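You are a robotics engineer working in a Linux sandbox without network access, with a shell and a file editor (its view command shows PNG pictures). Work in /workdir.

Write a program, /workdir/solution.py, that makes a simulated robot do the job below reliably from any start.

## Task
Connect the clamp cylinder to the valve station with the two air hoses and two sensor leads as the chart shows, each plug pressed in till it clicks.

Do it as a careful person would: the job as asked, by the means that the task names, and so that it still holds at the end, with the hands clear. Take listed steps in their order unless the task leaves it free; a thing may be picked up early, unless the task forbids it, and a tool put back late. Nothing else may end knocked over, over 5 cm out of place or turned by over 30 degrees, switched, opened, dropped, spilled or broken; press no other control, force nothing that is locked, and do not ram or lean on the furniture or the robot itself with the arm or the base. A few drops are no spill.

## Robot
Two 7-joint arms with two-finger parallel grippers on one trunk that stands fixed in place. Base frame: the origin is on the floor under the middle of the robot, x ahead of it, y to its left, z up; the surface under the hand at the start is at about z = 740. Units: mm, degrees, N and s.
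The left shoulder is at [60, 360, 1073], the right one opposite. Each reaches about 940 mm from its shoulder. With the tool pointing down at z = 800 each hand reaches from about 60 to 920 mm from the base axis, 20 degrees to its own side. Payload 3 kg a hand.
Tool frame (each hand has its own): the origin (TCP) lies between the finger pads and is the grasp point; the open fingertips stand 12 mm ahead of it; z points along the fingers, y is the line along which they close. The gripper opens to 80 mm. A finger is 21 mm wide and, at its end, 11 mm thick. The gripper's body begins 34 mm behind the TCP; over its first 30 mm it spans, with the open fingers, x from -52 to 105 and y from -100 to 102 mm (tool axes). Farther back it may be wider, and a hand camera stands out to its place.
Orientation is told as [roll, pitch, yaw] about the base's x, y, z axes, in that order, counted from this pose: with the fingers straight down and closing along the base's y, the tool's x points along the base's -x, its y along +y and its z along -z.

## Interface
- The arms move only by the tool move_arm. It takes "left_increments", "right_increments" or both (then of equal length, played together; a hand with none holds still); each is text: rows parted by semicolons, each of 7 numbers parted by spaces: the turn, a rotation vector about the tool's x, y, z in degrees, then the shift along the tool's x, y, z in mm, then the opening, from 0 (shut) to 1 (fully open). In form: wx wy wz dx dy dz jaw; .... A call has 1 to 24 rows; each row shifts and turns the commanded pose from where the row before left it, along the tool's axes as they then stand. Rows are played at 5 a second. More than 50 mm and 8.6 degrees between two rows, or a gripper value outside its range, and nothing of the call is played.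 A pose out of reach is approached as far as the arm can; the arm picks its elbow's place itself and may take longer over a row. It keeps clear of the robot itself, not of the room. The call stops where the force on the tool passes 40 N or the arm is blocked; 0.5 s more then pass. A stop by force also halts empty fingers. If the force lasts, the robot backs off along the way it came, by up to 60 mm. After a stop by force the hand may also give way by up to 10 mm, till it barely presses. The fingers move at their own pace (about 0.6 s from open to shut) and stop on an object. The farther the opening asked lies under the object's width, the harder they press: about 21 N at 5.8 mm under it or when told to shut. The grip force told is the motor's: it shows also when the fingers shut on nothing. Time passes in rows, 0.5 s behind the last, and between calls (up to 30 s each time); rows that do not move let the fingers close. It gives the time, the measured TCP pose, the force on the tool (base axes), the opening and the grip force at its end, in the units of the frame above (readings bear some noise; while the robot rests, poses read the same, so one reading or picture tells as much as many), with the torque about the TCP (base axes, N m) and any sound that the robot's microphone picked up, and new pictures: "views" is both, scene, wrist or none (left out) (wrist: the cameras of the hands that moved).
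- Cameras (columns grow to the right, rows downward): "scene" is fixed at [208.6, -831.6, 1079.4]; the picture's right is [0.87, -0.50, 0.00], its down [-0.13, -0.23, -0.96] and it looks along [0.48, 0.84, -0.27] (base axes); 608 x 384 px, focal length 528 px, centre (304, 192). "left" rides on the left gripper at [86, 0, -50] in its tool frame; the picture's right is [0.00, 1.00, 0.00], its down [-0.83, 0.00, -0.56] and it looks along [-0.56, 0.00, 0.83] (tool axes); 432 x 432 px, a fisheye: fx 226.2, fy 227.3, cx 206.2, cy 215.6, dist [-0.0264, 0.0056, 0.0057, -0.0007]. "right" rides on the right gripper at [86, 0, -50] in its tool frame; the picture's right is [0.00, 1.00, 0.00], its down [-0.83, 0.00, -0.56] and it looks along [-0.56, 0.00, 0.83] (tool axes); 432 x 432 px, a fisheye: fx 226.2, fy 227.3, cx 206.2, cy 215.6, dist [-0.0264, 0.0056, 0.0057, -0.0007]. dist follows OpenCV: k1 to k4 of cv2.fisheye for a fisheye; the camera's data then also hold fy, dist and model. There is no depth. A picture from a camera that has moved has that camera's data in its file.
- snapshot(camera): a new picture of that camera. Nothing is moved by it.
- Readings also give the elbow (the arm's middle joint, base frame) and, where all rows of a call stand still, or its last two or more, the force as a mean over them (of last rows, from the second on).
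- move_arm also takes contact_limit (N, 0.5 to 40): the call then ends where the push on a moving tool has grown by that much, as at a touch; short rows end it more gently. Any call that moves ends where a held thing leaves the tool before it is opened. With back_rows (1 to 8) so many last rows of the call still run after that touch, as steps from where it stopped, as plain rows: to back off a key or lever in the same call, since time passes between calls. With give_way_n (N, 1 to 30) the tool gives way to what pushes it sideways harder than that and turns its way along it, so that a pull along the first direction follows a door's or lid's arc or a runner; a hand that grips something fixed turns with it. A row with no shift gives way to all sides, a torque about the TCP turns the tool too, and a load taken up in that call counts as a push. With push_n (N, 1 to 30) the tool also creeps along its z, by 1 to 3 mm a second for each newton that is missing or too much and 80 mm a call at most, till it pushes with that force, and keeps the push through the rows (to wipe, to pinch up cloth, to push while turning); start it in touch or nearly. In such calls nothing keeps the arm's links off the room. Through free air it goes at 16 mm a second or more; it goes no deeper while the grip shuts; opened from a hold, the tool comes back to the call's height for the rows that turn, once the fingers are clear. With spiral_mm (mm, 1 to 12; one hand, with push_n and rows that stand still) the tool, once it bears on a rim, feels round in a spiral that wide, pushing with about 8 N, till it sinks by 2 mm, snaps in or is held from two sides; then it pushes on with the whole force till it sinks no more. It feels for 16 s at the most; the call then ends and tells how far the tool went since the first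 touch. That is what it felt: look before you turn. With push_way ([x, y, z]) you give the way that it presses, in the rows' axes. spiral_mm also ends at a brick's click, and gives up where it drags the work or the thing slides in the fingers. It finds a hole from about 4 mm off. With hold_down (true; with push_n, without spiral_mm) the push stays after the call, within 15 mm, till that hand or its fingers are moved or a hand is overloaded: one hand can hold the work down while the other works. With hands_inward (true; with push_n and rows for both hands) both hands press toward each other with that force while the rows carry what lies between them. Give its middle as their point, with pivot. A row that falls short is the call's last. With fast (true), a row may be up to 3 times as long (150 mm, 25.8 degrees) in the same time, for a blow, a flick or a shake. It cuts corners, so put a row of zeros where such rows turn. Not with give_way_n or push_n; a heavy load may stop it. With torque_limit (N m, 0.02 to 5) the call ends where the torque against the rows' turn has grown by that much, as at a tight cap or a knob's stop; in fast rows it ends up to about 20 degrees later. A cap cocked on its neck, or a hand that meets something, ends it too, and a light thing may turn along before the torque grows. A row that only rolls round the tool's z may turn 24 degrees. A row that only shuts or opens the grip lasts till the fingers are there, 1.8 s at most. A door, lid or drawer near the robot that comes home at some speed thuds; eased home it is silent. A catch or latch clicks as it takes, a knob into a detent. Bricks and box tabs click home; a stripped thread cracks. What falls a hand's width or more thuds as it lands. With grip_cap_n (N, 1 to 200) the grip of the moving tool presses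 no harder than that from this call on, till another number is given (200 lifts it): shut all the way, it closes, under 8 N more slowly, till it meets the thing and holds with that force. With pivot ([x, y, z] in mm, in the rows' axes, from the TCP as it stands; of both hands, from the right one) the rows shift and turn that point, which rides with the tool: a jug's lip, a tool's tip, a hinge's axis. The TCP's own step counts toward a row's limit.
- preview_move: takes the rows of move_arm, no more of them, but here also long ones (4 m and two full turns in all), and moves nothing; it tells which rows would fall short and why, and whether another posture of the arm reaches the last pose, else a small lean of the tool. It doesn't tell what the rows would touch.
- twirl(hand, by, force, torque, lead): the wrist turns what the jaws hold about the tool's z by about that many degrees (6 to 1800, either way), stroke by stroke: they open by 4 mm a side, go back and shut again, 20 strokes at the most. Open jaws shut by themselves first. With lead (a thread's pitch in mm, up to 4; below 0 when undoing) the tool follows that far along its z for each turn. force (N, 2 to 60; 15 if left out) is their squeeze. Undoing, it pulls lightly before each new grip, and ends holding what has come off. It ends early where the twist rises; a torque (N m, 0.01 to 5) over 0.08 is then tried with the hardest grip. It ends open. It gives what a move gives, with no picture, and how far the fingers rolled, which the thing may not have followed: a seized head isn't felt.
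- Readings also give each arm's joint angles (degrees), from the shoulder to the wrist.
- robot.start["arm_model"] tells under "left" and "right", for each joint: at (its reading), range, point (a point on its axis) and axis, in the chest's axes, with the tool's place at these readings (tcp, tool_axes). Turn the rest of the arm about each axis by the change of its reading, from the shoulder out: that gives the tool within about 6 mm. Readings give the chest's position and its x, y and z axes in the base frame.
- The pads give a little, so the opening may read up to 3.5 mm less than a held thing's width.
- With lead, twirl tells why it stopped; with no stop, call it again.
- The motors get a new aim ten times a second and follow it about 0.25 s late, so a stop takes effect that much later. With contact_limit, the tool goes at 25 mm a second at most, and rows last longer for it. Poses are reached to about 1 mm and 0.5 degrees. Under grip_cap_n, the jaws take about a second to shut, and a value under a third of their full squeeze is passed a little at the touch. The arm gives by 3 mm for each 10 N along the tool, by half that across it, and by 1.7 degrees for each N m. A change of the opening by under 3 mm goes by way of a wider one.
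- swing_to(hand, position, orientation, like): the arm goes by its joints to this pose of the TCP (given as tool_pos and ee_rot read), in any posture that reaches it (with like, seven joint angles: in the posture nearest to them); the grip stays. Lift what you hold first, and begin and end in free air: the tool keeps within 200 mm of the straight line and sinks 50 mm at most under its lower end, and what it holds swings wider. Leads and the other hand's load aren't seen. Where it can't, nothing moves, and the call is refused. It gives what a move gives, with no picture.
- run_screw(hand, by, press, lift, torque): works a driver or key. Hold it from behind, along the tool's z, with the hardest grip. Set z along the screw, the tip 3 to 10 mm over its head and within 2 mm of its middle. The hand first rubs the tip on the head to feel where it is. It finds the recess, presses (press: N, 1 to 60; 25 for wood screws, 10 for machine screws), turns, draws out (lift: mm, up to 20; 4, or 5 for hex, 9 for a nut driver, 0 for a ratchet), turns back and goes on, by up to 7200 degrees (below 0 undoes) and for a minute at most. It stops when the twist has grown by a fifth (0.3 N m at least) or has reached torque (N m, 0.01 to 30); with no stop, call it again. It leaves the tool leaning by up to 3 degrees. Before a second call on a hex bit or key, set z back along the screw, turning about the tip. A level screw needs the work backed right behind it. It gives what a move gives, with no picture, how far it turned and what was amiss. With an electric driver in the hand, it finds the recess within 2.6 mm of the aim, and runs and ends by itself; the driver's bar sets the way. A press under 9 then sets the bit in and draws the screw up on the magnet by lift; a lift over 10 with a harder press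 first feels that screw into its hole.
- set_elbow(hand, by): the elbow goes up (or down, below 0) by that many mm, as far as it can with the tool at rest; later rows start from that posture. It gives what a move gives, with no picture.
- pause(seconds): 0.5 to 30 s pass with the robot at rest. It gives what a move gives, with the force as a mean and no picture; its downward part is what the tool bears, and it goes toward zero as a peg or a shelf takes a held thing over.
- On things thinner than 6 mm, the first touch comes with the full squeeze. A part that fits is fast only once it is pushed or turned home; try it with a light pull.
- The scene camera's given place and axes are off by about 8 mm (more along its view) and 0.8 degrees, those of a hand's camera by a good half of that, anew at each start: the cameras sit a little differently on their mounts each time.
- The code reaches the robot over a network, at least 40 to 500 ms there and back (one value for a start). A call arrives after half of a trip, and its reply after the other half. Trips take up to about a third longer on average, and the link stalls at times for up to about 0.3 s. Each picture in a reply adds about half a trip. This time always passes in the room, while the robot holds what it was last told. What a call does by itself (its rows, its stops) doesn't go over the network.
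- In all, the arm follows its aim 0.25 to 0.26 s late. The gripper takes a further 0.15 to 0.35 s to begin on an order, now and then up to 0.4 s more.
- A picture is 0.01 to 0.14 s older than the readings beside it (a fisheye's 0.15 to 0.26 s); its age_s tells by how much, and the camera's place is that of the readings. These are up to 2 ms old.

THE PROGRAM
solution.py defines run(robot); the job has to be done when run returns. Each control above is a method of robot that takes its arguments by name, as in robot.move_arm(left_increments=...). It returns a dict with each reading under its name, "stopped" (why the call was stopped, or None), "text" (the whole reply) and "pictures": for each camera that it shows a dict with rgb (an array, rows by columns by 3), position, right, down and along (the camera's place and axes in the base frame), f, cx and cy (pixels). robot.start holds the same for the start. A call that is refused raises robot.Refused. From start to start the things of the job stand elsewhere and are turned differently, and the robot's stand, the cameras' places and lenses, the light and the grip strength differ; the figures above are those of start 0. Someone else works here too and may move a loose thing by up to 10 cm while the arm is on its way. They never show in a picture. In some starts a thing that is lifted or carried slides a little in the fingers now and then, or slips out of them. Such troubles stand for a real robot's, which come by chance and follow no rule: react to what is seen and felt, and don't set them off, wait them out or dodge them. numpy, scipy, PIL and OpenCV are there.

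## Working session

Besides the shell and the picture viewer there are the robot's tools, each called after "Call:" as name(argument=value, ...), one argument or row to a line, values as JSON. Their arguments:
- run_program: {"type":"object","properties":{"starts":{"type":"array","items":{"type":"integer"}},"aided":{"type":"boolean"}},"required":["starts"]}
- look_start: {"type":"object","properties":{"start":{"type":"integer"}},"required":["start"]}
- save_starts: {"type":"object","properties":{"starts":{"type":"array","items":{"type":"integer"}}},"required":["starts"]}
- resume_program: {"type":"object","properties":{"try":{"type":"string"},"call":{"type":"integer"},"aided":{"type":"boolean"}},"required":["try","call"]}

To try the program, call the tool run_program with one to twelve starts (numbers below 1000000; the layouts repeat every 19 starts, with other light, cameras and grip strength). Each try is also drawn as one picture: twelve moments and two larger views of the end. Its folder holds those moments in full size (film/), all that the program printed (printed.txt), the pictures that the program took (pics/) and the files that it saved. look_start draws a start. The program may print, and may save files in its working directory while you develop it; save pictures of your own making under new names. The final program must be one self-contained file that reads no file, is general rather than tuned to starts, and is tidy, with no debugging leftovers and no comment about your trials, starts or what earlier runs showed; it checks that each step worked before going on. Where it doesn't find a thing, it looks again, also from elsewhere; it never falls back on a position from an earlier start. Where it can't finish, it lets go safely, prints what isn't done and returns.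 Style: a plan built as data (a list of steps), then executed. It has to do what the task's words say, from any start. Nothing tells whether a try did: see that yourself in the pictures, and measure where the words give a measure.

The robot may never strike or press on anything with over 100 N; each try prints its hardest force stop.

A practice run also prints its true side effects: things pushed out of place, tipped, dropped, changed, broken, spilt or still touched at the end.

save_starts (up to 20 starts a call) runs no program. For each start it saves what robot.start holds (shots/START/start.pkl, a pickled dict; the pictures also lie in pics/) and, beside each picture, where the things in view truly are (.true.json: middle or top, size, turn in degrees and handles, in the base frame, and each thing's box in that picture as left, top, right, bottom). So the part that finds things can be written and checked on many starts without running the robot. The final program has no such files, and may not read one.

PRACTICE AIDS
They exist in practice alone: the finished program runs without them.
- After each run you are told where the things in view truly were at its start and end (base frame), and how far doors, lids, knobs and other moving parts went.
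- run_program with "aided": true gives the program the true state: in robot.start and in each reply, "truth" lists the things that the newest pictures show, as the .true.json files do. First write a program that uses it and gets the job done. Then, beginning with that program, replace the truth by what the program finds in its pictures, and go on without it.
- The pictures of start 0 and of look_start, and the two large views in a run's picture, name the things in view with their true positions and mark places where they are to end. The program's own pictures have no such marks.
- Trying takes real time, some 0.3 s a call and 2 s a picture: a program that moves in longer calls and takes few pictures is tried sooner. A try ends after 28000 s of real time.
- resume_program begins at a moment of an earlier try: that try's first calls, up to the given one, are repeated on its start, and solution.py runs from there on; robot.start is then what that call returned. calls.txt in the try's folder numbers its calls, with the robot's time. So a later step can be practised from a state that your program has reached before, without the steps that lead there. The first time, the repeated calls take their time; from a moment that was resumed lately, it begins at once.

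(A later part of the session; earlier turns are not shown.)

Call:
run_program(
  starts=[32,33,34,35,36,37,38,39,40,41,42,43],
  aided=true,
)

```text
start 32: the program ran to its end; ended at 865 s after 473 calls; force stops 0; side effects: none; picture: runs/014_start32/film.png
truly, at the start (base frame, mm): air hose middle [634.0, 66.0, 745.0]; hose plug middle [647.0, 328.0, 747.0], turned -37.0 degrees; hose plug middle [611.0, -195.0, 747.0], turned -4.0 degrees; air hose middle [505.0, 8.0, 744.0]; hose plug middle [506.0, 319.0, 747.0], turned -15.0 degrees; hose plug middle [492.0, -304.0, 747.0], turned -110.0 degrees; sensor lead middle [640.0, -131.0, 743.0]; sensor plug middle [611.0, 127.0, 747.0], turned -2.0 degrees; sensor plug middle [660.0, -391.0, 747.0], turned -10.0 degrees; sensor lead middle [472.0, 7.0, 743.0]; sensor plug middle [543.0, 202.0, 747.0], turned 148.0 degrees; sensor plug middle [429.0, -198.0, 747.0], turned -13.0 degrees; connection chart middle [894.0, 32.0, 873.0], turned -81.0 degrees
truly, at the end (base frame, mm): air hose middle [725.0, 35.0, 923.0]; hose plug middle [715.0, 175.0, 801.0], turned -1.0 degrees; hose plug middle [715.0, -105.0, 801.0], turned -180.0 degrees; air hose middle [719.0, -65.0, 935.0]; hose plug middle [715.0, 125.0, 801.0], turned 0.0 degrees; hose plug middle [715.0, -255.0, 801.0], turned -180.0 degrees; sensor lead middle [725.0, -64.0, 922.0]; sensor plug middle [715.0, 75.0, 803.0], turned 0.0 degrees; sensor plug middle [715.0, -205.0, 803.0], turned -176.0 degrees; sensor lead middle [715.0, -65.0, 909.0]; sensor plug middle [715.0, 25.0, 803.0], turned -41.0 degrees; sensor plug middle [714.0, -155.0, 803.0], turned -137.0 degrees
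connect line 1: a move was stopped: stopped in row 9 (right hand): the held thing left the tool
connect line 3: the left hand fell short of its goal
connect line 3: the plug has slipped from the left hand
All eight plugs have clicked in.

start 33: the program ran to its end; ended at 563 s after 313 calls; force stops 0; side effects: none; picture: runs/014_start33/film.png
truly, at the start (base frame, mm): air hose middle [581.0, 10.0, 743.0]; hose plug middle [582.0, 272.0, 747.0], turned -15.0 degrees; hose plug middle [580.0, -252.0, 747.0], turned -18.0 degrees; air hose middle [503.0, -18.0, 744.0]; hose plug middle [529.0, 293.0, 747.0], turned -23.0 degrees; hose plug middle [479.0, -328.0, 747.0], turned 3.0 degrees; sensor lead middle [477.0, 11.0, 743.0]; sensor plug middle [459.0, 270.0, 747.0], turned -9.0 degrees; sensor plug middle [506.0, -247.0, 747.0], turned -3.0 degrees; sensor lead middle [421.0, -93.0, 743.0]; sensor plug middle [404.0, 117.0, 747.0], turned 2.0 degrees; sensor plug middle [439.0, -302.0, 747.0], turned 2.0 degrees
truly, at the end (base frame, mm): air hose middle [674.0, -15.0, 923.0]; hose plug middle [665.0, 125.0, 801.0], turned 0.0 degrees; hose plug middle [665.0, -155.0, 801.0], turned -177.0 degrees; air hose middle [671.0, -115.0, 935.0]; hose plug middle [665.0, 75.0, 801.0], turned 0.0 degrees; hose plug middle [665.0, -305.0, 801.0], turned 180.0 degrees; sensor lead middle [672.0, -114.0, 921.0]; sensor plug middle [665.0, 25.0, 803.0], turned 43.0 degrees; sensor plug middle [665.0, -255.0, 803.0], turned 149.0 degrees; sensor lead middle [672.0, -115.0, 908.0]; sensor plug middle [665.0, -25.0, 803.0], turned 1.0 degrees; sensor plug middle [666.0, -205.0, 803.0], turned -178.0 degrees
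connect line 4: a move was stopped: stopped in row 7 (left hand): the held thing left the tool
All eight plugs have clicked in.

start 34: the program ran to its end; ended at 609 s after 273 calls; force stops 0; side effects: none; picture: runs/014_start34/film.png
truly, at the start (base frame, mm): air hose middle [598.0, 24.0, 746.0]; hose plug middle [542.0, 278.0, 747.0], turned 6.0 degrees; hose plug middle [671.0, -227.0, 747.0], turned -166.0 degrees; air hose middle [615.0, -63.0, 743.0]; hose plug middle [613.0, 249.0, 747.0], turned -12.0 degrees; hose plug middle [616.0, -375.0, 747.0], turned -13.0 degrees; sensor lead middle [587.0, -119.0, 743.0]; sensor plug middle [577.0, 141.0, 747.0], turned 1.0 degrees; sensor plug middle [573.0, -378.0, 747.0], turned 176.0 degrees; sensor lead middle [503.0, 0.0, 743.0]; sensor plug middle [490.0, 210.0, 747.0], turned 1.0 degrees; sensor plug middle [515.0, -210.0, 747.0], turned 1.0 degrees; connection chart middle [955.0, 0.0, 873.0], turned -85.0 degrees
truly, at the end (base frame, mm): air hose middle [775.0, -15.0, 922.0]; hose plug middle [765.0, 125.0, 801.0], turned 23.0 degrees; hose plug middle [765.0, -155.0, 801.0], turned 162.0 degrees; air hose middle [772.0, -115.0, 935.0]; hose plug middle [765.0, 75.0, 801.0], turned 0.0 degrees; hose plug middle [765.0, -305.0, 801.0], turned 180.0 degrees; sensor lead middle [775.0, -112.0, 922.0]; sensor plug middle [766.0, 25.0, 803.0], turned 21.0 degrees; sensor plug middle [765.0, -255.0, 803.0], turned 162.0 degrees; sensor lead middle [771.0, -115.0, 908.0]; sensor plug middle [765.0, -25.0, 803.0], turned 0.0 degrees; sensor plug middle [765.0, -205.0, 803.0], turned -179.0 degrees
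All eight plugs have clicked in.

start 35: the program ran to its end; ended at 705 s after 390 calls; force stops 0; side effects: none; picture: runs/014_start35/film.png
truly, at the start (base frame, mm): air hose middle [538.0, 84.0, 745.0]; hose plug middle [556.0, 345.0, 747.0], turned -3.0 degrees; hose plug middle [485.0, -171.0, 748.0], turned 166.0 degrees; air hose middle [631.0, -69.0, 743.0]; hose plug middle [625.0, 243.0, 747.0], turned -7.0 degrees; hose plug middle [636.0, -381.0, 747.0], turned -9.0 degrees; sensor lead middle [511.0, -8.0, 743.0]; sensor plug middle [477.0, 250.0, 747.0], turned -14.0 degrees; sensor plug middle [554.0, -263.0, 747.0], turned -1.0 degrees; sensor lead middle [446.0, -3.0, 743.0]; sensor plug middle [433.0, 208.0, 747.0], turned 1.0 degrees; sensor plug middle [458.0, -213.0, 747.0], turned 1.0 degrees; connection chart middle [945.0, -16.0, 873.0], turned -90.0 degrees
truly, at the end (base frame, mm): air hose middle [723.0, 35.0, 921.0]; hose plug middle [715.0, 175.0, 801.0], turned 84.0 degrees; hose plug middle [715.0, -105.0, 801.0], turned 114.0 degrees; air hose middle [722.0, -65.0, 935.0]; hose plug middle [715.0, 125.0, 801.0], turned 0.0 degrees; hose plug middle [715.0, -255.0, 801.0], turned -177.0 degrees; sensor lead middle [720.0, -59.0, 921.0]; sensor plug middle [715.0, 75.0, 803.0], turned -5.0 degrees; sensor plug middle [714.0, -205.0, 803.0], turned -162.0 degrees; sensor lead middle [721.0, -65.0, 908.0]; sensor plug middle [715.0, 25.0, 803.0], turned -1.0 degrees; sensor plug middle [715.0, -155.0, 802.0], turned -180.0 degrees
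connect line 1: the plug has slipped from the left hand
connect line 4: a move was stopped: stopped in row 18 (right hand): the held thing left the tool
All eight plugs have clicked in.

start 36: the program ran to its end; ended at 624 s after 305 calls; force stops 0; side effects: none; picture: runs/014_start36/film.png
truly, at the start (base frame, mm): air hose middle [645.0, 64.0, 745.0]; hose plug middle [570.0, 312.0, 747.0], turned -62.0 degrees; hose plug middle [673.0, -195.0, 747.0], turned -170.0 degrees; air hose middle [657.0, -71.0, 745.0]; hose plug middle [708.0, 228.0, 747.0], turned 155.0 degrees; hose plug middle [688.0, -379.0, 747.0], turned 9.0 degrees; sensor lead middle [603.0, 47.0, 743.0]; sensor plug middle [610.0, 305.0, 747.0], turned -154.0 degrees; sensor plug middle [595.0, -213.0, 747.0], turned -18.0 degrees; sensor lead middle [518.0, 68.0, 743.0]; sensor plug middle [486.0, 276.0, 747.0], turned 6.0 degrees; sensor plug middle [550.0, -140.0, 747.0], turned 6.0 degrees
truly, at the end (base frame, mm): air hose middle [772.0, 35.0, 923.0]; hose plug middle [765.0, 175.0, 801.0], turned 4.0 degrees; hose plug middle [765.0, -105.0, 801.0], turned 179.0 degrees; air hose middle [776.0, -65.0, 936.0]; hose plug middle [765.0, 125.0, 801.0], turned -23.0 degrees; hose plug middle [765.0, -255.0, 801.0], turned -157.0 degrees; sensor lead middle [770.0, -63.0, 922.0]; sensor plug middle [765.0, 75.0, 803.0], turned -1.0 degrees; sensor plug middle [765.0, -205.0, 803.0], turned -179.0 degrees; sensor lead middle [769.0, -65.0, 908.0]; sensor plug middle [765.0, 25.0, 803.0], turned -24.0 degrees; sensor plug middle [765.0, -155.0, 803.0], turned -158.0 degrees; connection chart middle [938.0, -96.0, 873.0], turned -97.0 degrees
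All eight plugs have clicked in.

start 37: the program ran to its end; ended at 621 s after 323 calls; force stops 0; side effects: none; picture: runs/014_start37/film.png
truly, at the start (base frame, mm): air hose middle [594.0, -79.0, 745.0]; hose plug middle [536.0, 173.0, 747.0], turned 20.0 degrees; hose plug middle [609.0, -340.0, 747.0], turned -178.0 degrees; air hose middle [584.0, -27.0, 743.0]; hose plug middle [604.0, 282.0, 747.0], turned -170.0 degrees; hose plug middle [563.0, -338.0, 747.0], turned -11.0 degrees; sensor lead middle [455.0, 6.0, 743.0]; sensor plug middle [503.0, 262.0, 747.0], turned -22.0 degrees; sensor plug middle [407.0, -250.0, 747.0], turned -22.0 degrees; sensor lead middle [395.0, -3.0, 743.0]; sensor plug middle [430.0, 204.0, 747.0], turned -12.0 degrees; sensor plug middle [359.0, -211.0, 747.0], turned -12.0 degrees; connection chart middle [869.0, -97.0, 873.0], turned -82.0 degrees
truly, at the end (base frame, mm): air hose middle [674.0, 35.0, 923.0]; hose plug middle [665.0, 175.0, 802.0], turned -1.0 degrees; hose plug middle [665.0, -105.0, 801.0], turned -178.0 degrees; air hose middle [667.0, -65.0, 936.0]; hose plug middle [665.0, 125.0, 801.0], turned 2.0 degrees; hose plug middle [665.0, -255.0, 801.0], turned -176.0 degrees; sensor lead middle [673.0, -65.0, 923.0]; sensor plug middle [665.0, 75.0, 803.0], turned -13.0 degrees; sensor plug middle [665.0, -205.0, 803.0], turned -165.0 degrees; sensor lead middle [672.0, -64.0, 908.0]; sensor plug middle [665.0, 25.0, 803.0], turned 2.0 degrees; sensor plug middle [665.0, -155.0, 803.0], turned 179.0 degrees; connection chart middle [869.0, -97.0, 873.0], turned -82.0 degrees
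All eight plugs have clicked in.

start 38: the program ran to its end; ended at 696 s after 307 calls; force stops 0; side effects: none; picture: runs/014_start38/film.png
truly, at the start (base frame, mm): air hose middle [644.0, -157.0, 743.0]; hose plug middle [687.0, 101.0, 747.0], turned -26.0 degrees; hose plug middle [601.0, -416.0, 747.0], turned -168.0 degrees; air hose middle [707.0, -113.0, 743.0]; hose plug middle [717.0, 199.0, 747.0], turned -10.0 degrees; hose plug middle [697.0, -424.0, 747.0], turned -12.0 degrees; sensor lead middle [544.0, -46.0, 743.0]; sensor plug middle [498.0, 203.0, 747.0], turned 175.0 degrees; sensor plug middle [608.0, -296.0, 747.0], turned 4.0 degrees; sensor lead middle [562.0, -75.0, 744.0]; sensor plug middle [564.0, 135.0, 747.0], turned -179.0 degrees; sensor plug middle [551.0, -285.0, 747.0], turned -4.0 degrees
truly, at the end (base frame, mm): air hose middle [773.0, -65.0, 923.0]; hose plug middle [765.0, 75.0, 801.0], turned -5.0 degrees; hose plug middle [765.0, -205.0, 801.0], turned -177.0 degrees; air hose middle [769.0, -165.0, 936.0]; hose plug middle [765.0, 25.0, 801.0], turned -1.0 degrees; hose plug middle [765.0, -355.0, 801.0], turned -179.0 degrees; sensor lead middle [770.0, -164.0, 924.0]; sensor plug middle [765.0, -25.0, 803.0], turned -46.0 degrees; sensor plug middle [765.0, -305.0, 803.0], turned -124.0 degrees; sensor lead middle [769.0, -165.0, 908.0]; sensor plug middle [765.0, -75.0, 803.0], turned -46.0 degrees; sensor plug middle [765.0, -255.0, 803.0], turned -135.0 degrees
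All eight plugs have clicked in.

start 39: the program ran to its end; ended at 700 s after 382 calls; force stops 0; side effects: none; picture: runs/014_start39/film.png
truly, at the start (base frame, mm): air hose middle [661.0, 90.0, 743.0]; hose plug middle [629.0, 350.0, 747.0], turned 3.0 degrees; hose plug middle [692.0, -170.0, 747.0], turned 8.0 degrees; air hose middle [607.0, -50.0, 745.0]; hose plug middle [667.0, 256.0, 748.0], turned -106.0 degrees; hose plug middle [561.0, -358.0, 747.0], turned -10.0 degrees; sensor lead middle [523.0, 45.0, 743.0]; sensor plug middle [559.0, 303.0, 747.0], turned -20.0 degrees; sensor plug middle [486.0, -213.0, 747.0], turned -19.0 degrees; sensor lead middle [488.0, 33.0, 743.0]; sensor plug middle [524.0, 241.0, 747.0], turned -13.0 degrees; sensor plug middle [451.0, -174.0, 747.0], turned -13.0 degrees
truly, at the end (base frame, mm): air hose middle [770.0, 35.0, 923.0]; hose plug middle [765.0, 175.0, 801.0], turned 0.0 degrees; hose plug middle [765.0, -105.0, 801.0], turned -180.0 degrees; air hose middle [775.0, -65.0, 935.0]; hose plug middle [765.0, 125.0, 801.0], turned 0.0 degrees; hose plug middle [765.0, -255.0, 801.0], turned -179.0 degrees; sensor lead middle [769.0, -60.0, 920.0]; sensor plug middle [765.0, 75.0, 803.0], turned 63.0 degrees; sensor plug middle [765.0, -205.0, 803.0], turned 135.0 degrees; sensor lead middle [768.0, -65.0, 908.0]; sensor plug middle [765.0, 25.0, 803.0], turned 3.0 degrees; sensor plug middle [765.0, -155.0, 803.0], turned -177.0 degrees
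connect line 4: the plug has slipped from the left hand
connect line 4: a move was stopped: stopped in row 16 (left hand): the held thing left the tool
All eight plugs have clicked in.

start 40: the program ran to its end; ended at 554 s after 307 calls; force stops 0; side effects: none; picture: runs/014_start40/film.png
truly, at the start (base frame, mm): air hose middle [547.0, -61.0, 745.0]; hose plug middle [577.0, 198.0, 747.0], turned 8.0 degrees; hose plug middle [478.0, -311.0, 747.0], turned -26.0 degrees; air hose middle [466.0, -44.0, 746.0]; hose plug middle [423.0, 259.0, 747.0], turned 1.0 degrees; hose plug middle [595.0, -320.0, 747.0], turned -142.0 degrees; sensor lead middle [558.0, -77.0, 743.0]; sensor plug middle [507.0, 174.0, 747.0], turned -177.0 degrees; sensor plug middle [617.0, -324.0, 747.0], turned 30.0 degrees; sensor lead middle [481.0, 33.0, 743.0]; sensor plug middle [491.0, 243.0, 747.0], turned -6.0 degrees; sensor plug middle [469.0, -176.0, 747.0], turned 136.0 degrees; connection chart middle [850.0, -80.0, 873.0], turned -94.0 degrees
truly, at the end (base frame, mm): air hose middle [673.0, 35.0, 923.0]; hose plug middle [665.0, 175.0, 801.0], turned -4.0 degrees; hose plug middle [665.0, -105.0, 801.0], turned -175.0 degrees; air hose middle [678.0, -66.0, 934.0]; hose plug middle [665.0, 125.0, 801.0], turned 18.0 degrees; hose plug middle [665.0, -255.0, 801.0], turned 157.0 degrees; sensor lead middle [674.0, -62.0, 920.0]; sensor plug middle [664.0, 75.0, 803.0], turned 50.0 degrees; sensor plug middle [665.0, -205.0, 802.0], turned 135.0 degrees; sensor lead middle [670.0, -66.0, 908.0]; sensor plug middle [666.0, 25.0, 803.0], turned 3.0 degrees; sensor plug middle [665.0, -155.0, 803.0], turned -179.0 degrees; connection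 chart middle [850.0, -80.0, 873.0], turned -94.0 degrees
All eight plugs have clicked in.

start 41: the program ran to its end; ended at 642 s after 320 calls; force stops 0; side effects: none; picture: runs/014_start41/film.png
truly, at the start (base frame, mm): air hose middle [655.0, 41.0, 745.0]; hose plug middle [670.0, 302.0, 747.0], turned -4.0 degrees; hose plug middle [608.0, -216.0, 747.0], turned 169.0 degrees; air hose middle [627.0, -24.0, 743.0]; hose plug middle [579.0, 284.0, 747.0], turned -4.0 degrees; hose plug middle [662.0, -333.0, 747.0], turned -1.0 degrees; sensor lead middle [475.0, 58.0, 743.0]; sensor plug middle [532.0, 312.0, 747.0], turned -23.0 degrees; sensor plug middle [419.0, -196.0, 747.0], turned -23.0 degrees; sensor lead middle [504.0, 49.0, 745.0]; sensor plug middle [470.0, 256.0, 747.0], turned 8.0 degrees; sensor plug middle [500.0, -158.0, 747.0], turned 171.0 degrees
truly, at the end (base frame, mm): air hose middle [722.0, 35.0, 922.0]; hose plug middle [715.0, 175.0, 801.0], turned 22.0 degrees; hose plug middle [715.0, -105.0, 801.0], turned 159.0 degrees; air hose middle [720.0, -65.0, 935.0]; hose plug middle [715.0, 125.0, 801.0], turned 0.0 degrees; hose plug middle [715.0, -255.0, 801.0], turned -180.0 degrees; sensor lead middle [719.0, -65.0, 923.0]; sensor plug middle [715.0, 75.0, 803.0], turned -1.0 degrees; sensor plug middle [715.0, -205.0, 803.0], turned -178.0 degrees; sensor lead middle [713.0, -65.0, 907.0]; sensor plug middle [715.0, 25.0, 803.0], turned 67.0 degrees; sensor plug middle [714.0, -155.0, 803.0], turned 118.0 degrees
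All eight plugs have clicked in.

start 42: the program ran to its end; ended at 646 s after 306 calls; force stops 0; side effects: none; picture: runs/014_start42/film.png
truly, at the start (base frame, mm): air hose middle [701.0, 27.0, 743.0]; hose plug middle [709.0, 289.0, 747.0], turned -17.0 degrees; hose plug middle [692.0, -235.0, 747.0], turned -19.0 degrees; air hose middle [578.0, -52.0, 743.0]; hose plug middle [567.0, 259.0, 747.0], turned 3.0 degrees; hose plug middle [589.0, -364.0, 747.0], turned -1.0 degrees; sensor lead middle [626.0, -167.0, 743.0]; sensor plug middle [659.0, 91.0, 747.0], turned -19.0 degrees; sensor plug middle [594.0, -426.0, 747.0], turned -18.0 degrees; sensor lead middle [537.0, -20.0, 743.0]; sensor plug middle [558.0, 189.0, 747.0], turned 0.0 degrees; sensor plug middle [516.0, -229.0, 747.0], turned -1.0 degrees
truly, at the end (base frame, mm): air hose middle [773.0, -15.0, 923.0]; hose plug middle [765.0, 125.0, 801.0], turned 0.0 degrees; hose plug middle [765.0, -155.0, 801.0], turned -177.0 degrees; air hose middle [767.0, -116.0, 935.0]; hose plug middle [765.0, 75.0, 801.0], turned 2.0 degrees; hose plug middle [765.0, -305.0, 801.0], turned -177.0 degrees; sensor lead middle [771.0, -115.0, 922.0]; sensor plug middle [765.0, 25.0, 803.0], turned 22.0 degrees; sensor plug middle [765.0, -255.0, 802.0], turned 160.0 degrees; sensor lead middle [770.0, -115.0, 908.0]; sensor plug middle [765.0, -25.0, 803.0], turned 1.0 degrees; sensor plug middle [765.0, -205.0, 803.0], turned -180.0 degrees
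All eight plugs have clicked in.

start 43: the program ran to its end; ended at 519 s after 291 calls; force stops 0; side effects: none; picture: runs/014_start43/film.png
truly, at the start (base frame, mm): air hose middle [573.0, 31.0, 743.0]; hose plug middle [569.0, 291.0, 747.0], turned -12.0 degrees; hose plug middle [582.0, -229.0, 747.0], turned -14.0 degrees; air hose middle [564.0, -20.0, 745.0]; hose plug middle [604.0, 289.0, 747.0], turned 172.0 degrees; hose plug middle [536.0, -331.0, 747.0], turned -4.0 degrees; sensor lead middle [604.0, -101.0, 743.0]; sensor plug middle [619.0, 159.0, 747.0], turned -14.0 degrees; sensor plug middle [589.0, -361.0, 747.0], turned -14.0 degrees; sensor lead middle [545.0, 22.0, 743.0]; sensor plug middle [549.0, 232.0, 747.0], turned -2.0 degrees; sensor plug middle [536.0, -188.0, 747.0], turned 178.0 degrees
truly, at the end (base frame, mm): air hose middle [772.0, -15.0, 923.0]; hose plug middle [765.0, 125.0, 801.0], turned -1.0 degrees; hose plug middle [765.0, -155.0, 801.0], turned 179.0 degrees; air hose middle [774.0, -115.0, 936.0]; hose plug middle [765.0, 75.0, 801.0], turned -23.0 degrees; hose plug middle [765.0, -305.0, 801.0], turned -158.0 degrees; sensor lead middle [772.0, -111.0, 922.0]; sensor plug middle [765.0, 25.0, 803.0], turned 0.0 degrees; sensor plug middle [765.0, -255.0, 803.0], turned -179.0 degrees; sensor lead middle [768.0, -115.0, 908.0]; sensor plug middle [765.0, -25.0, 803.0], turned -1.0 degrees; sensor plug middle [764.0, -205.0, 803.0], turned -179.0 degrees
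All eight plugs have clicked in.
```

```bash
cd /workdir; ls; ls runs | tail -30; wc -l src/*.py solution.py; cat dev/build.sh; cat dev/lg.sh
```

```text
dev
pics
runs
shots
solution.py
src
start0
tmp
009_start20
009_start21
009_start22
009_start23
009_start24
009_start25
009_start26
009_start27
009_start28
009_start29
009_start30
009_start31
010_start21
011_start20
012_start21
013_start21
013_start22
013_start29
014_start32
014_start33
014_start34
014_start35
014_start36
014_start37
014_start38
014_start39
014_start40
014_start41
014_start42
014_start43
    84 src/a_head.py
    94 src/b_view.py
   110 src/c_arm.py
   113 src/d_device.py
   257 src/e_table.py
    33 src/f_chart.py
   158 src/g_room.py
   499 src/h_job.py
  1370 solution.py
  2718 total
#!/bin/bash
# build.sh [final]
cd /workdir
if [ "$1" = final ]; then cat src/*.py | grep -v '#dev$' > solution.py; else cat src/*.py dev/tail.py > solution.py; fi
python3 -m py_compile solution.py && wc -l solution.py; rm -rf __pycache__
#!/bin/bash
# lg.sh run_dir : compact log
sed -E 's/array\(//g; s/([0-9]\.[0-9])[0-9]+/\1/g; s/ +/ /g; s/; the commanded pose.*//; s/, 747\.0? ?//g; s/ ?:? it sank and bears.*//' /workdir/runs/$1/log.txt | cut -c1-${W:-140}
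```

```bash
cd /workdir; cat src/a_head.py src/b_view.py src/c_arm.py
```

```text
"""Connect the clamp cylinder to the valve station as the chart shows.

Lengths are in mm and angles in degrees, in the base frame unless said otherwise.
A "line" is an air hose or a sensor lead, and is named by its colour.
"""
import itertools
import math
from contextlib import suppress
from dataclasses import dataclass, replace

import cv2
import numpy as np
from scipy.optimize import least_squares
from scipy.spatial.transform import Rotation

AHEAD, LEFT, UP = np.eye(3)
SIDE = {"left": 1.0, "right": -1.0}
OTHER = {"left": "right", "right": "left"}
TABLE = 740.0


class Trouble(Exception):
    """A step did not come out as meant."""


class OutOfReach(Trouble):
    """A loose plug lies where no hand can get at it."""


# ---------------------------------------------------------------- geometry

def unit(v):
    v = np.asarray(v, float)
    return v / (np.linalg.norm(v) + 1e-12)


def distance(a, b):
    return float(np.linalg.norm(np.subtract(a, b)))


def heading(angle):
    return np.array([math.cos(math.radians(angle)), math.sin(math.radians(angle)), 0.0])


def angle_of(v):
    return math.degrees(math.atan2(v[1], v[0]))


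def wrap(angle):
    return (angle + 180.0) % 360.0 - 180.0


def turn(axis, angle):
    return Rotation.from_rotvec(unit(axis) * math.radians(angle)).as_matrix()


def at_height(point, z):
    return np.array([point[0], point[1], z])


@dataclass
class Pose:
    """A tool's place: its camera trails behind `yaw`, and its fingers lean toward `yaw` by `lean`."""

    at: np.ndarray
    yaw: float = 0.0
    lean: float = 0.0
    roll: float = 0.0

    @property
    def axes(self):
        return Rotation.from_euler("xyz", [self.roll, -self.lean, self.yaw], degrees=True).as_matrix() * [-1, 1, -1]

    def moved(self, shift):
        return replace(self, at=self.at + shift)

    def raised(self, z):
        return replace(self, at=at_height(self.at, max(self.at[2], z)))

    def swing(self, other):
        return math.hypot(other.yaw - self.yaw, other.lean - self.lean) + abs(other.roll - self.roll)

    def toward(self, other, share):
        return Pose(*(a + (b - a) * share for a, b in zip(vars(self).values(), vars(other).values())))


# ---------------------------------------------------------------- cameras

LENS = np.array([86.0, 0.0, -50.0])
LENS_AXES = np.array([[0.0, 1.0, 0.0], [-0.8275, 0.0, -0.5614], [-0.5614, 0.0, 0.8275]])


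class View:
    """A picture with its camera; `fix` is the mount's error (turn in rad, shift in mm)."""

    def __init__(self, picture, fix=None, opening=80.0):
        self.picture, self.opening = picture, opening
        self.rgb = picture["rgb"]
        u, _, vt = np.linalg.svd(np.array([picture[k] for k in ("right", "down", "along")], float))
        self.axes = u @ vt
        self.centre = np.array(picture["position"], float)
        self.tool = self.axes.T @ LENS_AXES
        self.tcp = self.centre - self.tool @ LENS
        if fix is not None:
            self.centre = self.centre + fix[3:6] @ self.axes
            self.axes = Rotation.from_rotvec(fix[:3]).as_matrix() @ self.axes
        self.focal = np.array([picture["f"], picture.get("fy", picture["f"])])
        self.middle = np.array([picture["cx"], picture["cy"]])
        self.dist = picture["dist"]

    def bend(self, t):
        k, t2 = self.dist, t * t
        return 1 + t2 * (k[0] + t2 * (k[1] + t2 * (k[2] + t2 * k[3])))

    def pixel(self, points):
        q = (np.asarray(points, float) - self.centre) @ self.axes.T
        r = np.hypot(q[..., 0], q[..., 1]) + 1e-9
        t = np.arctan2(r, q[..., 2])
        return q[..., :2] * (t * self.bend(t) / r)[..., None] * self.focal + self.middle

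    def ray(self, pixels):
        q = (np.asarray(pixels, float) - self.middle) / self.focal
        r = np.hypot(q[..., 0], q[..., 1]) + 1e-9
        t = r
        for _ in range(8):
            t = r / self.bend(t)
        return np.concatenate([q * (np.sin(t) / r)[..., None], np.cos(t)[..., None]], -1) @ self.axes

    def on_level(self, pixels, z):
        d = self.ray(pixels)
        return self.centre + d * ((z - self.centre[2]) / d[..., 2])[..., None]

    def sample(self, points, image=None):
        uv = self.pixel(points).astype(np.float32)
        return cv2.remap(self.rgb if image is None else image, uv[..., 0], uv[..., 1], cv2.INTER_LINEAR)

    def blocked(self, points, origin, axes, boxes):
        """Whether the lines of sight to `points` pass through any of the boxes (low corner, high corner)."""
        start = ((self.centre - origin) @ axes).astype(np.float32)
        d = ((points - self.centre) @ axes).astype(np.float32)
        inverse = [1 / np.where(abs(d[..., k]) < 1e-6, 1e-6, d[..., k]) for k in range(3)]
        hit = np.zeros(points.shape[:-1], bool)
        for low, high in boxes:
            enter, leave = 0.0, 1.0
            for k in range(3):
                a, b = (low[k] - start[k]) * inverse[k], (high[k] - start[k]) * inverse[k]
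                enter, leave = np.maximum(enter, np.minimum(a, b)), np.minimum(leave, np.maximum(a, b))
            hit |= enter < leave
        return hit

    def shows(self, points):
        """Whether points lie in the picture and are not behind the hand itself."""
        uv = self.pixel(points)
        inside = (uv > 2).all(-1) & (uv < np.array(self.rgb.shape[1::-1]) - 3).all(-1)
        inside &= np.linalg.norm(uv - self.middle, axis=-1) < 1.02 * self.focal[0]
        boxes, w = [((-52, -110, -100), (24, 110, -31))], self.opening / 2
        for near, far, z0, z1 in ((w - 2, w + 15, -12, 14), (w + 2, w + 32, -40, -5)):
            boxes += [((-13, near, z0), (13, far, z1)), ((-13, -far, z0), (13, -near, z1))]
        return inside & ~self.blocked(points, self.tcp, self.tool, boxes)


class Grid:
    """A level raster seen from above: rows run along `yaw`, columns to its left."""

    def __init__(self, centre, half, step, yaw=0.0):
        self.centre, self.step = np.array(centre, float), step
        self.half = np.array([int(half[0] / step), int(half[1] / step)])
        self.axes = np.array([heading(yaw), heading(yaw + 90)])
        self.shape = tuple(2 * self.half + 1)

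    def point(self, cells):
        return self.centre + ((np.asarray(cells, float) - self.half) * self.step) @ self.axes

    def cell(self, points):
        return (np.asarray(points, float) - self.centre) @ self.axes.T / self.step + self.half

    def points(self):
        return self.point(np.stack(np.indices(self.shape), -1))


# ---------------------------------------------------------------- arms

STILL = [0.0] * 6
AT_EASE = [10, 0, 0, 120, 0, 60, 10]


def unwound(hand, pose):
    """The same pose, its yaw counted the way round that this hand's wrist can turn."""
    return replace(pose, yaw=SIDE[hand] * (wrap(pose.yaw * SIDE[hand] + 60) - 60))


class Arms:
    """Moves the hands through poses and keeps the newest readings."""

    def __init__(self, robot):
        self.robot = robot
        self.state = dict(robot.start)
        self.opening = {hand: float(robot.start[hand + "_width"]) for hand in SIDE}
        self.fix = {hand: np.zeros(6) for hand in SIDE}
        self.clicks, self.popped = 0, False

    def call(self, control, **arguments):
        try:
            reply = getattr(self.robot, control)(**arguments)
        except self.robot.Refused as refusal:
            raise Trouble(f"a move was refused: {refusal}") from refusal
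        self.state.update(reply)
        heard = str(reply.get("heard"))
        self.clicks += "snap" in heard or "click" in heard
        self.popped |= "pop" in heard
        if heard not in ('None', 'snap'): log('HEARD', heard, self.state['time_s'])  #dev
        return reply

    def pose(self, hand):
        roll, pitch, yaw = self.state[hand + "_ee_rot"]
        return unwound(hand, Pose(np.array(self.state[hand + "_tool_pos"], float), yaw, -pitch, roll))

    def width(self, hand):
        return self.state[hand + "_width"]

    def legs(self, hand, way, step, spin):
        """The legs from where a hand is through the poses of `way`, and how many rows lead up to each."""
        poses = [self.pose(hand)] + [unwound(hand, pose) for pose in way]
        legs = list(zip(poses, poses[1:]))
        return legs, np.cumsum([0.0] + [max(distance(a.at, b.at) / step, a.swing(b) / spin, 1e-6) for a, b in legs])

    @staticmethod
    def rows(legs, marks, speeds):
        """One row for each of the relative `speeds`, which together run along the legs."""
        rows, last = [], legs[0][0]
        for s in np.cumsum(speeds) / np.sum(speeds) * marks[-1]:
            i = min(int(np.searchsorted(marks, s, "right")) - 1, len(legs) - 1)
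            pose = legs[i][0].toward(legs[i][1], (s - marks[i]) / (marks[i + 1] - marks[i]))
            back = last.axes.T
            rows.append([*Rotation.from_matrix(back @ pose.axes).as_rotvec(degrees=True), *(back @ (pose.at - last.at))])
            last = pose
        return rows

    def text(self, hand, rows):
        jaw = min(1.0, self.opening[hand] / 80.0)
        return "; ".join(" ".join(f"{v:.4f}" for v in (*row, jaw)) for row in rows)

    def play(self, rows, **options):
        """Play rows for one or both hands; ends early where a call is stopped."""
        count = max(len(r) for r in rows.values())
        size = math.ceil(count / math.ceil(count / 24))
        for i in range(0, count, size):
            parts = {hand + "_increments": self.text(hand, r[i:i + size]) for hand, r in rows.items()}
            reply = self.call("move_arm", **parts, **options)
            if reply["stopped"]:
                break
        return reply

    def go(self, ways, step=40.0, spin=8.0):
        """Move through free air, the hands in step with each other; every hand has to arrive."""
        legs = {hand: self.legs(hand, way, step, spin) for hand, way in ways.items()}
        length = max(marks[-1] for _, marks in legs.values())
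        speeds = [0.4] + [1.0] * math.ceil(length - 1.1) + [0.5, 0.2]
        reply = self.play({hand: self.rows(*legs[hand], speeds) for hand in ways})
        if reply["stopped"]:
            raise Trouble("a move was stopped: " + reply["stopped"])
        for hand, way in ways.items():
            now, goal = self.pose(hand), unwound(hand, way[-1])
            if distance(now.at, goal.at) > 10 or now.swing(goal) > 6:
                log('SHORT', hand, now, goal, self.state[hand + '_joint angles'])  #dev
                raise Trouble(f"the {hand} hand fell short of its goal")

    def feel(self, hand, goal, step, limit=3.0):
        """Move slowly toward a pose, only as far as a light touch; tells whether the hand was stopped."""
        legs, marks = self.legs(hand, [goal], step, 3.0)
        return bool(self.play({hand: self.rows(legs, marks, [1.0] * math.ceil(marks[-1]))}, contact_limit=limit)["stopped"])

    def swing(self, hand, goal):
        """Go by the joints, which also brings the arm back into an easy posture."""
        orientation = [goal.roll, -goal.lean, goal.yaw]
        reply = self.call("swing_to", hand=hand, position=goal.at.tolist(), orientation=orientation, like=AT_EASE)
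        if reply["stopped"]:
            raise Trouble("a move was stopped: " + reply["stopped"])

    def jaw(self, hand, opening):
        self.opening[hand] = opening
        self.play({hand: [STILL] * 3})
        return self.width(hand)

    def look(self, *hands):
        """New views from the cameras of these hands, once they have come to rest."""
        self.call("pause", seconds=0.5)
        return [View(self.robot.snapshot(camera=hand)["pictures"][hand], self.fix[hand], self.width(hand)) for hand in hands]
```

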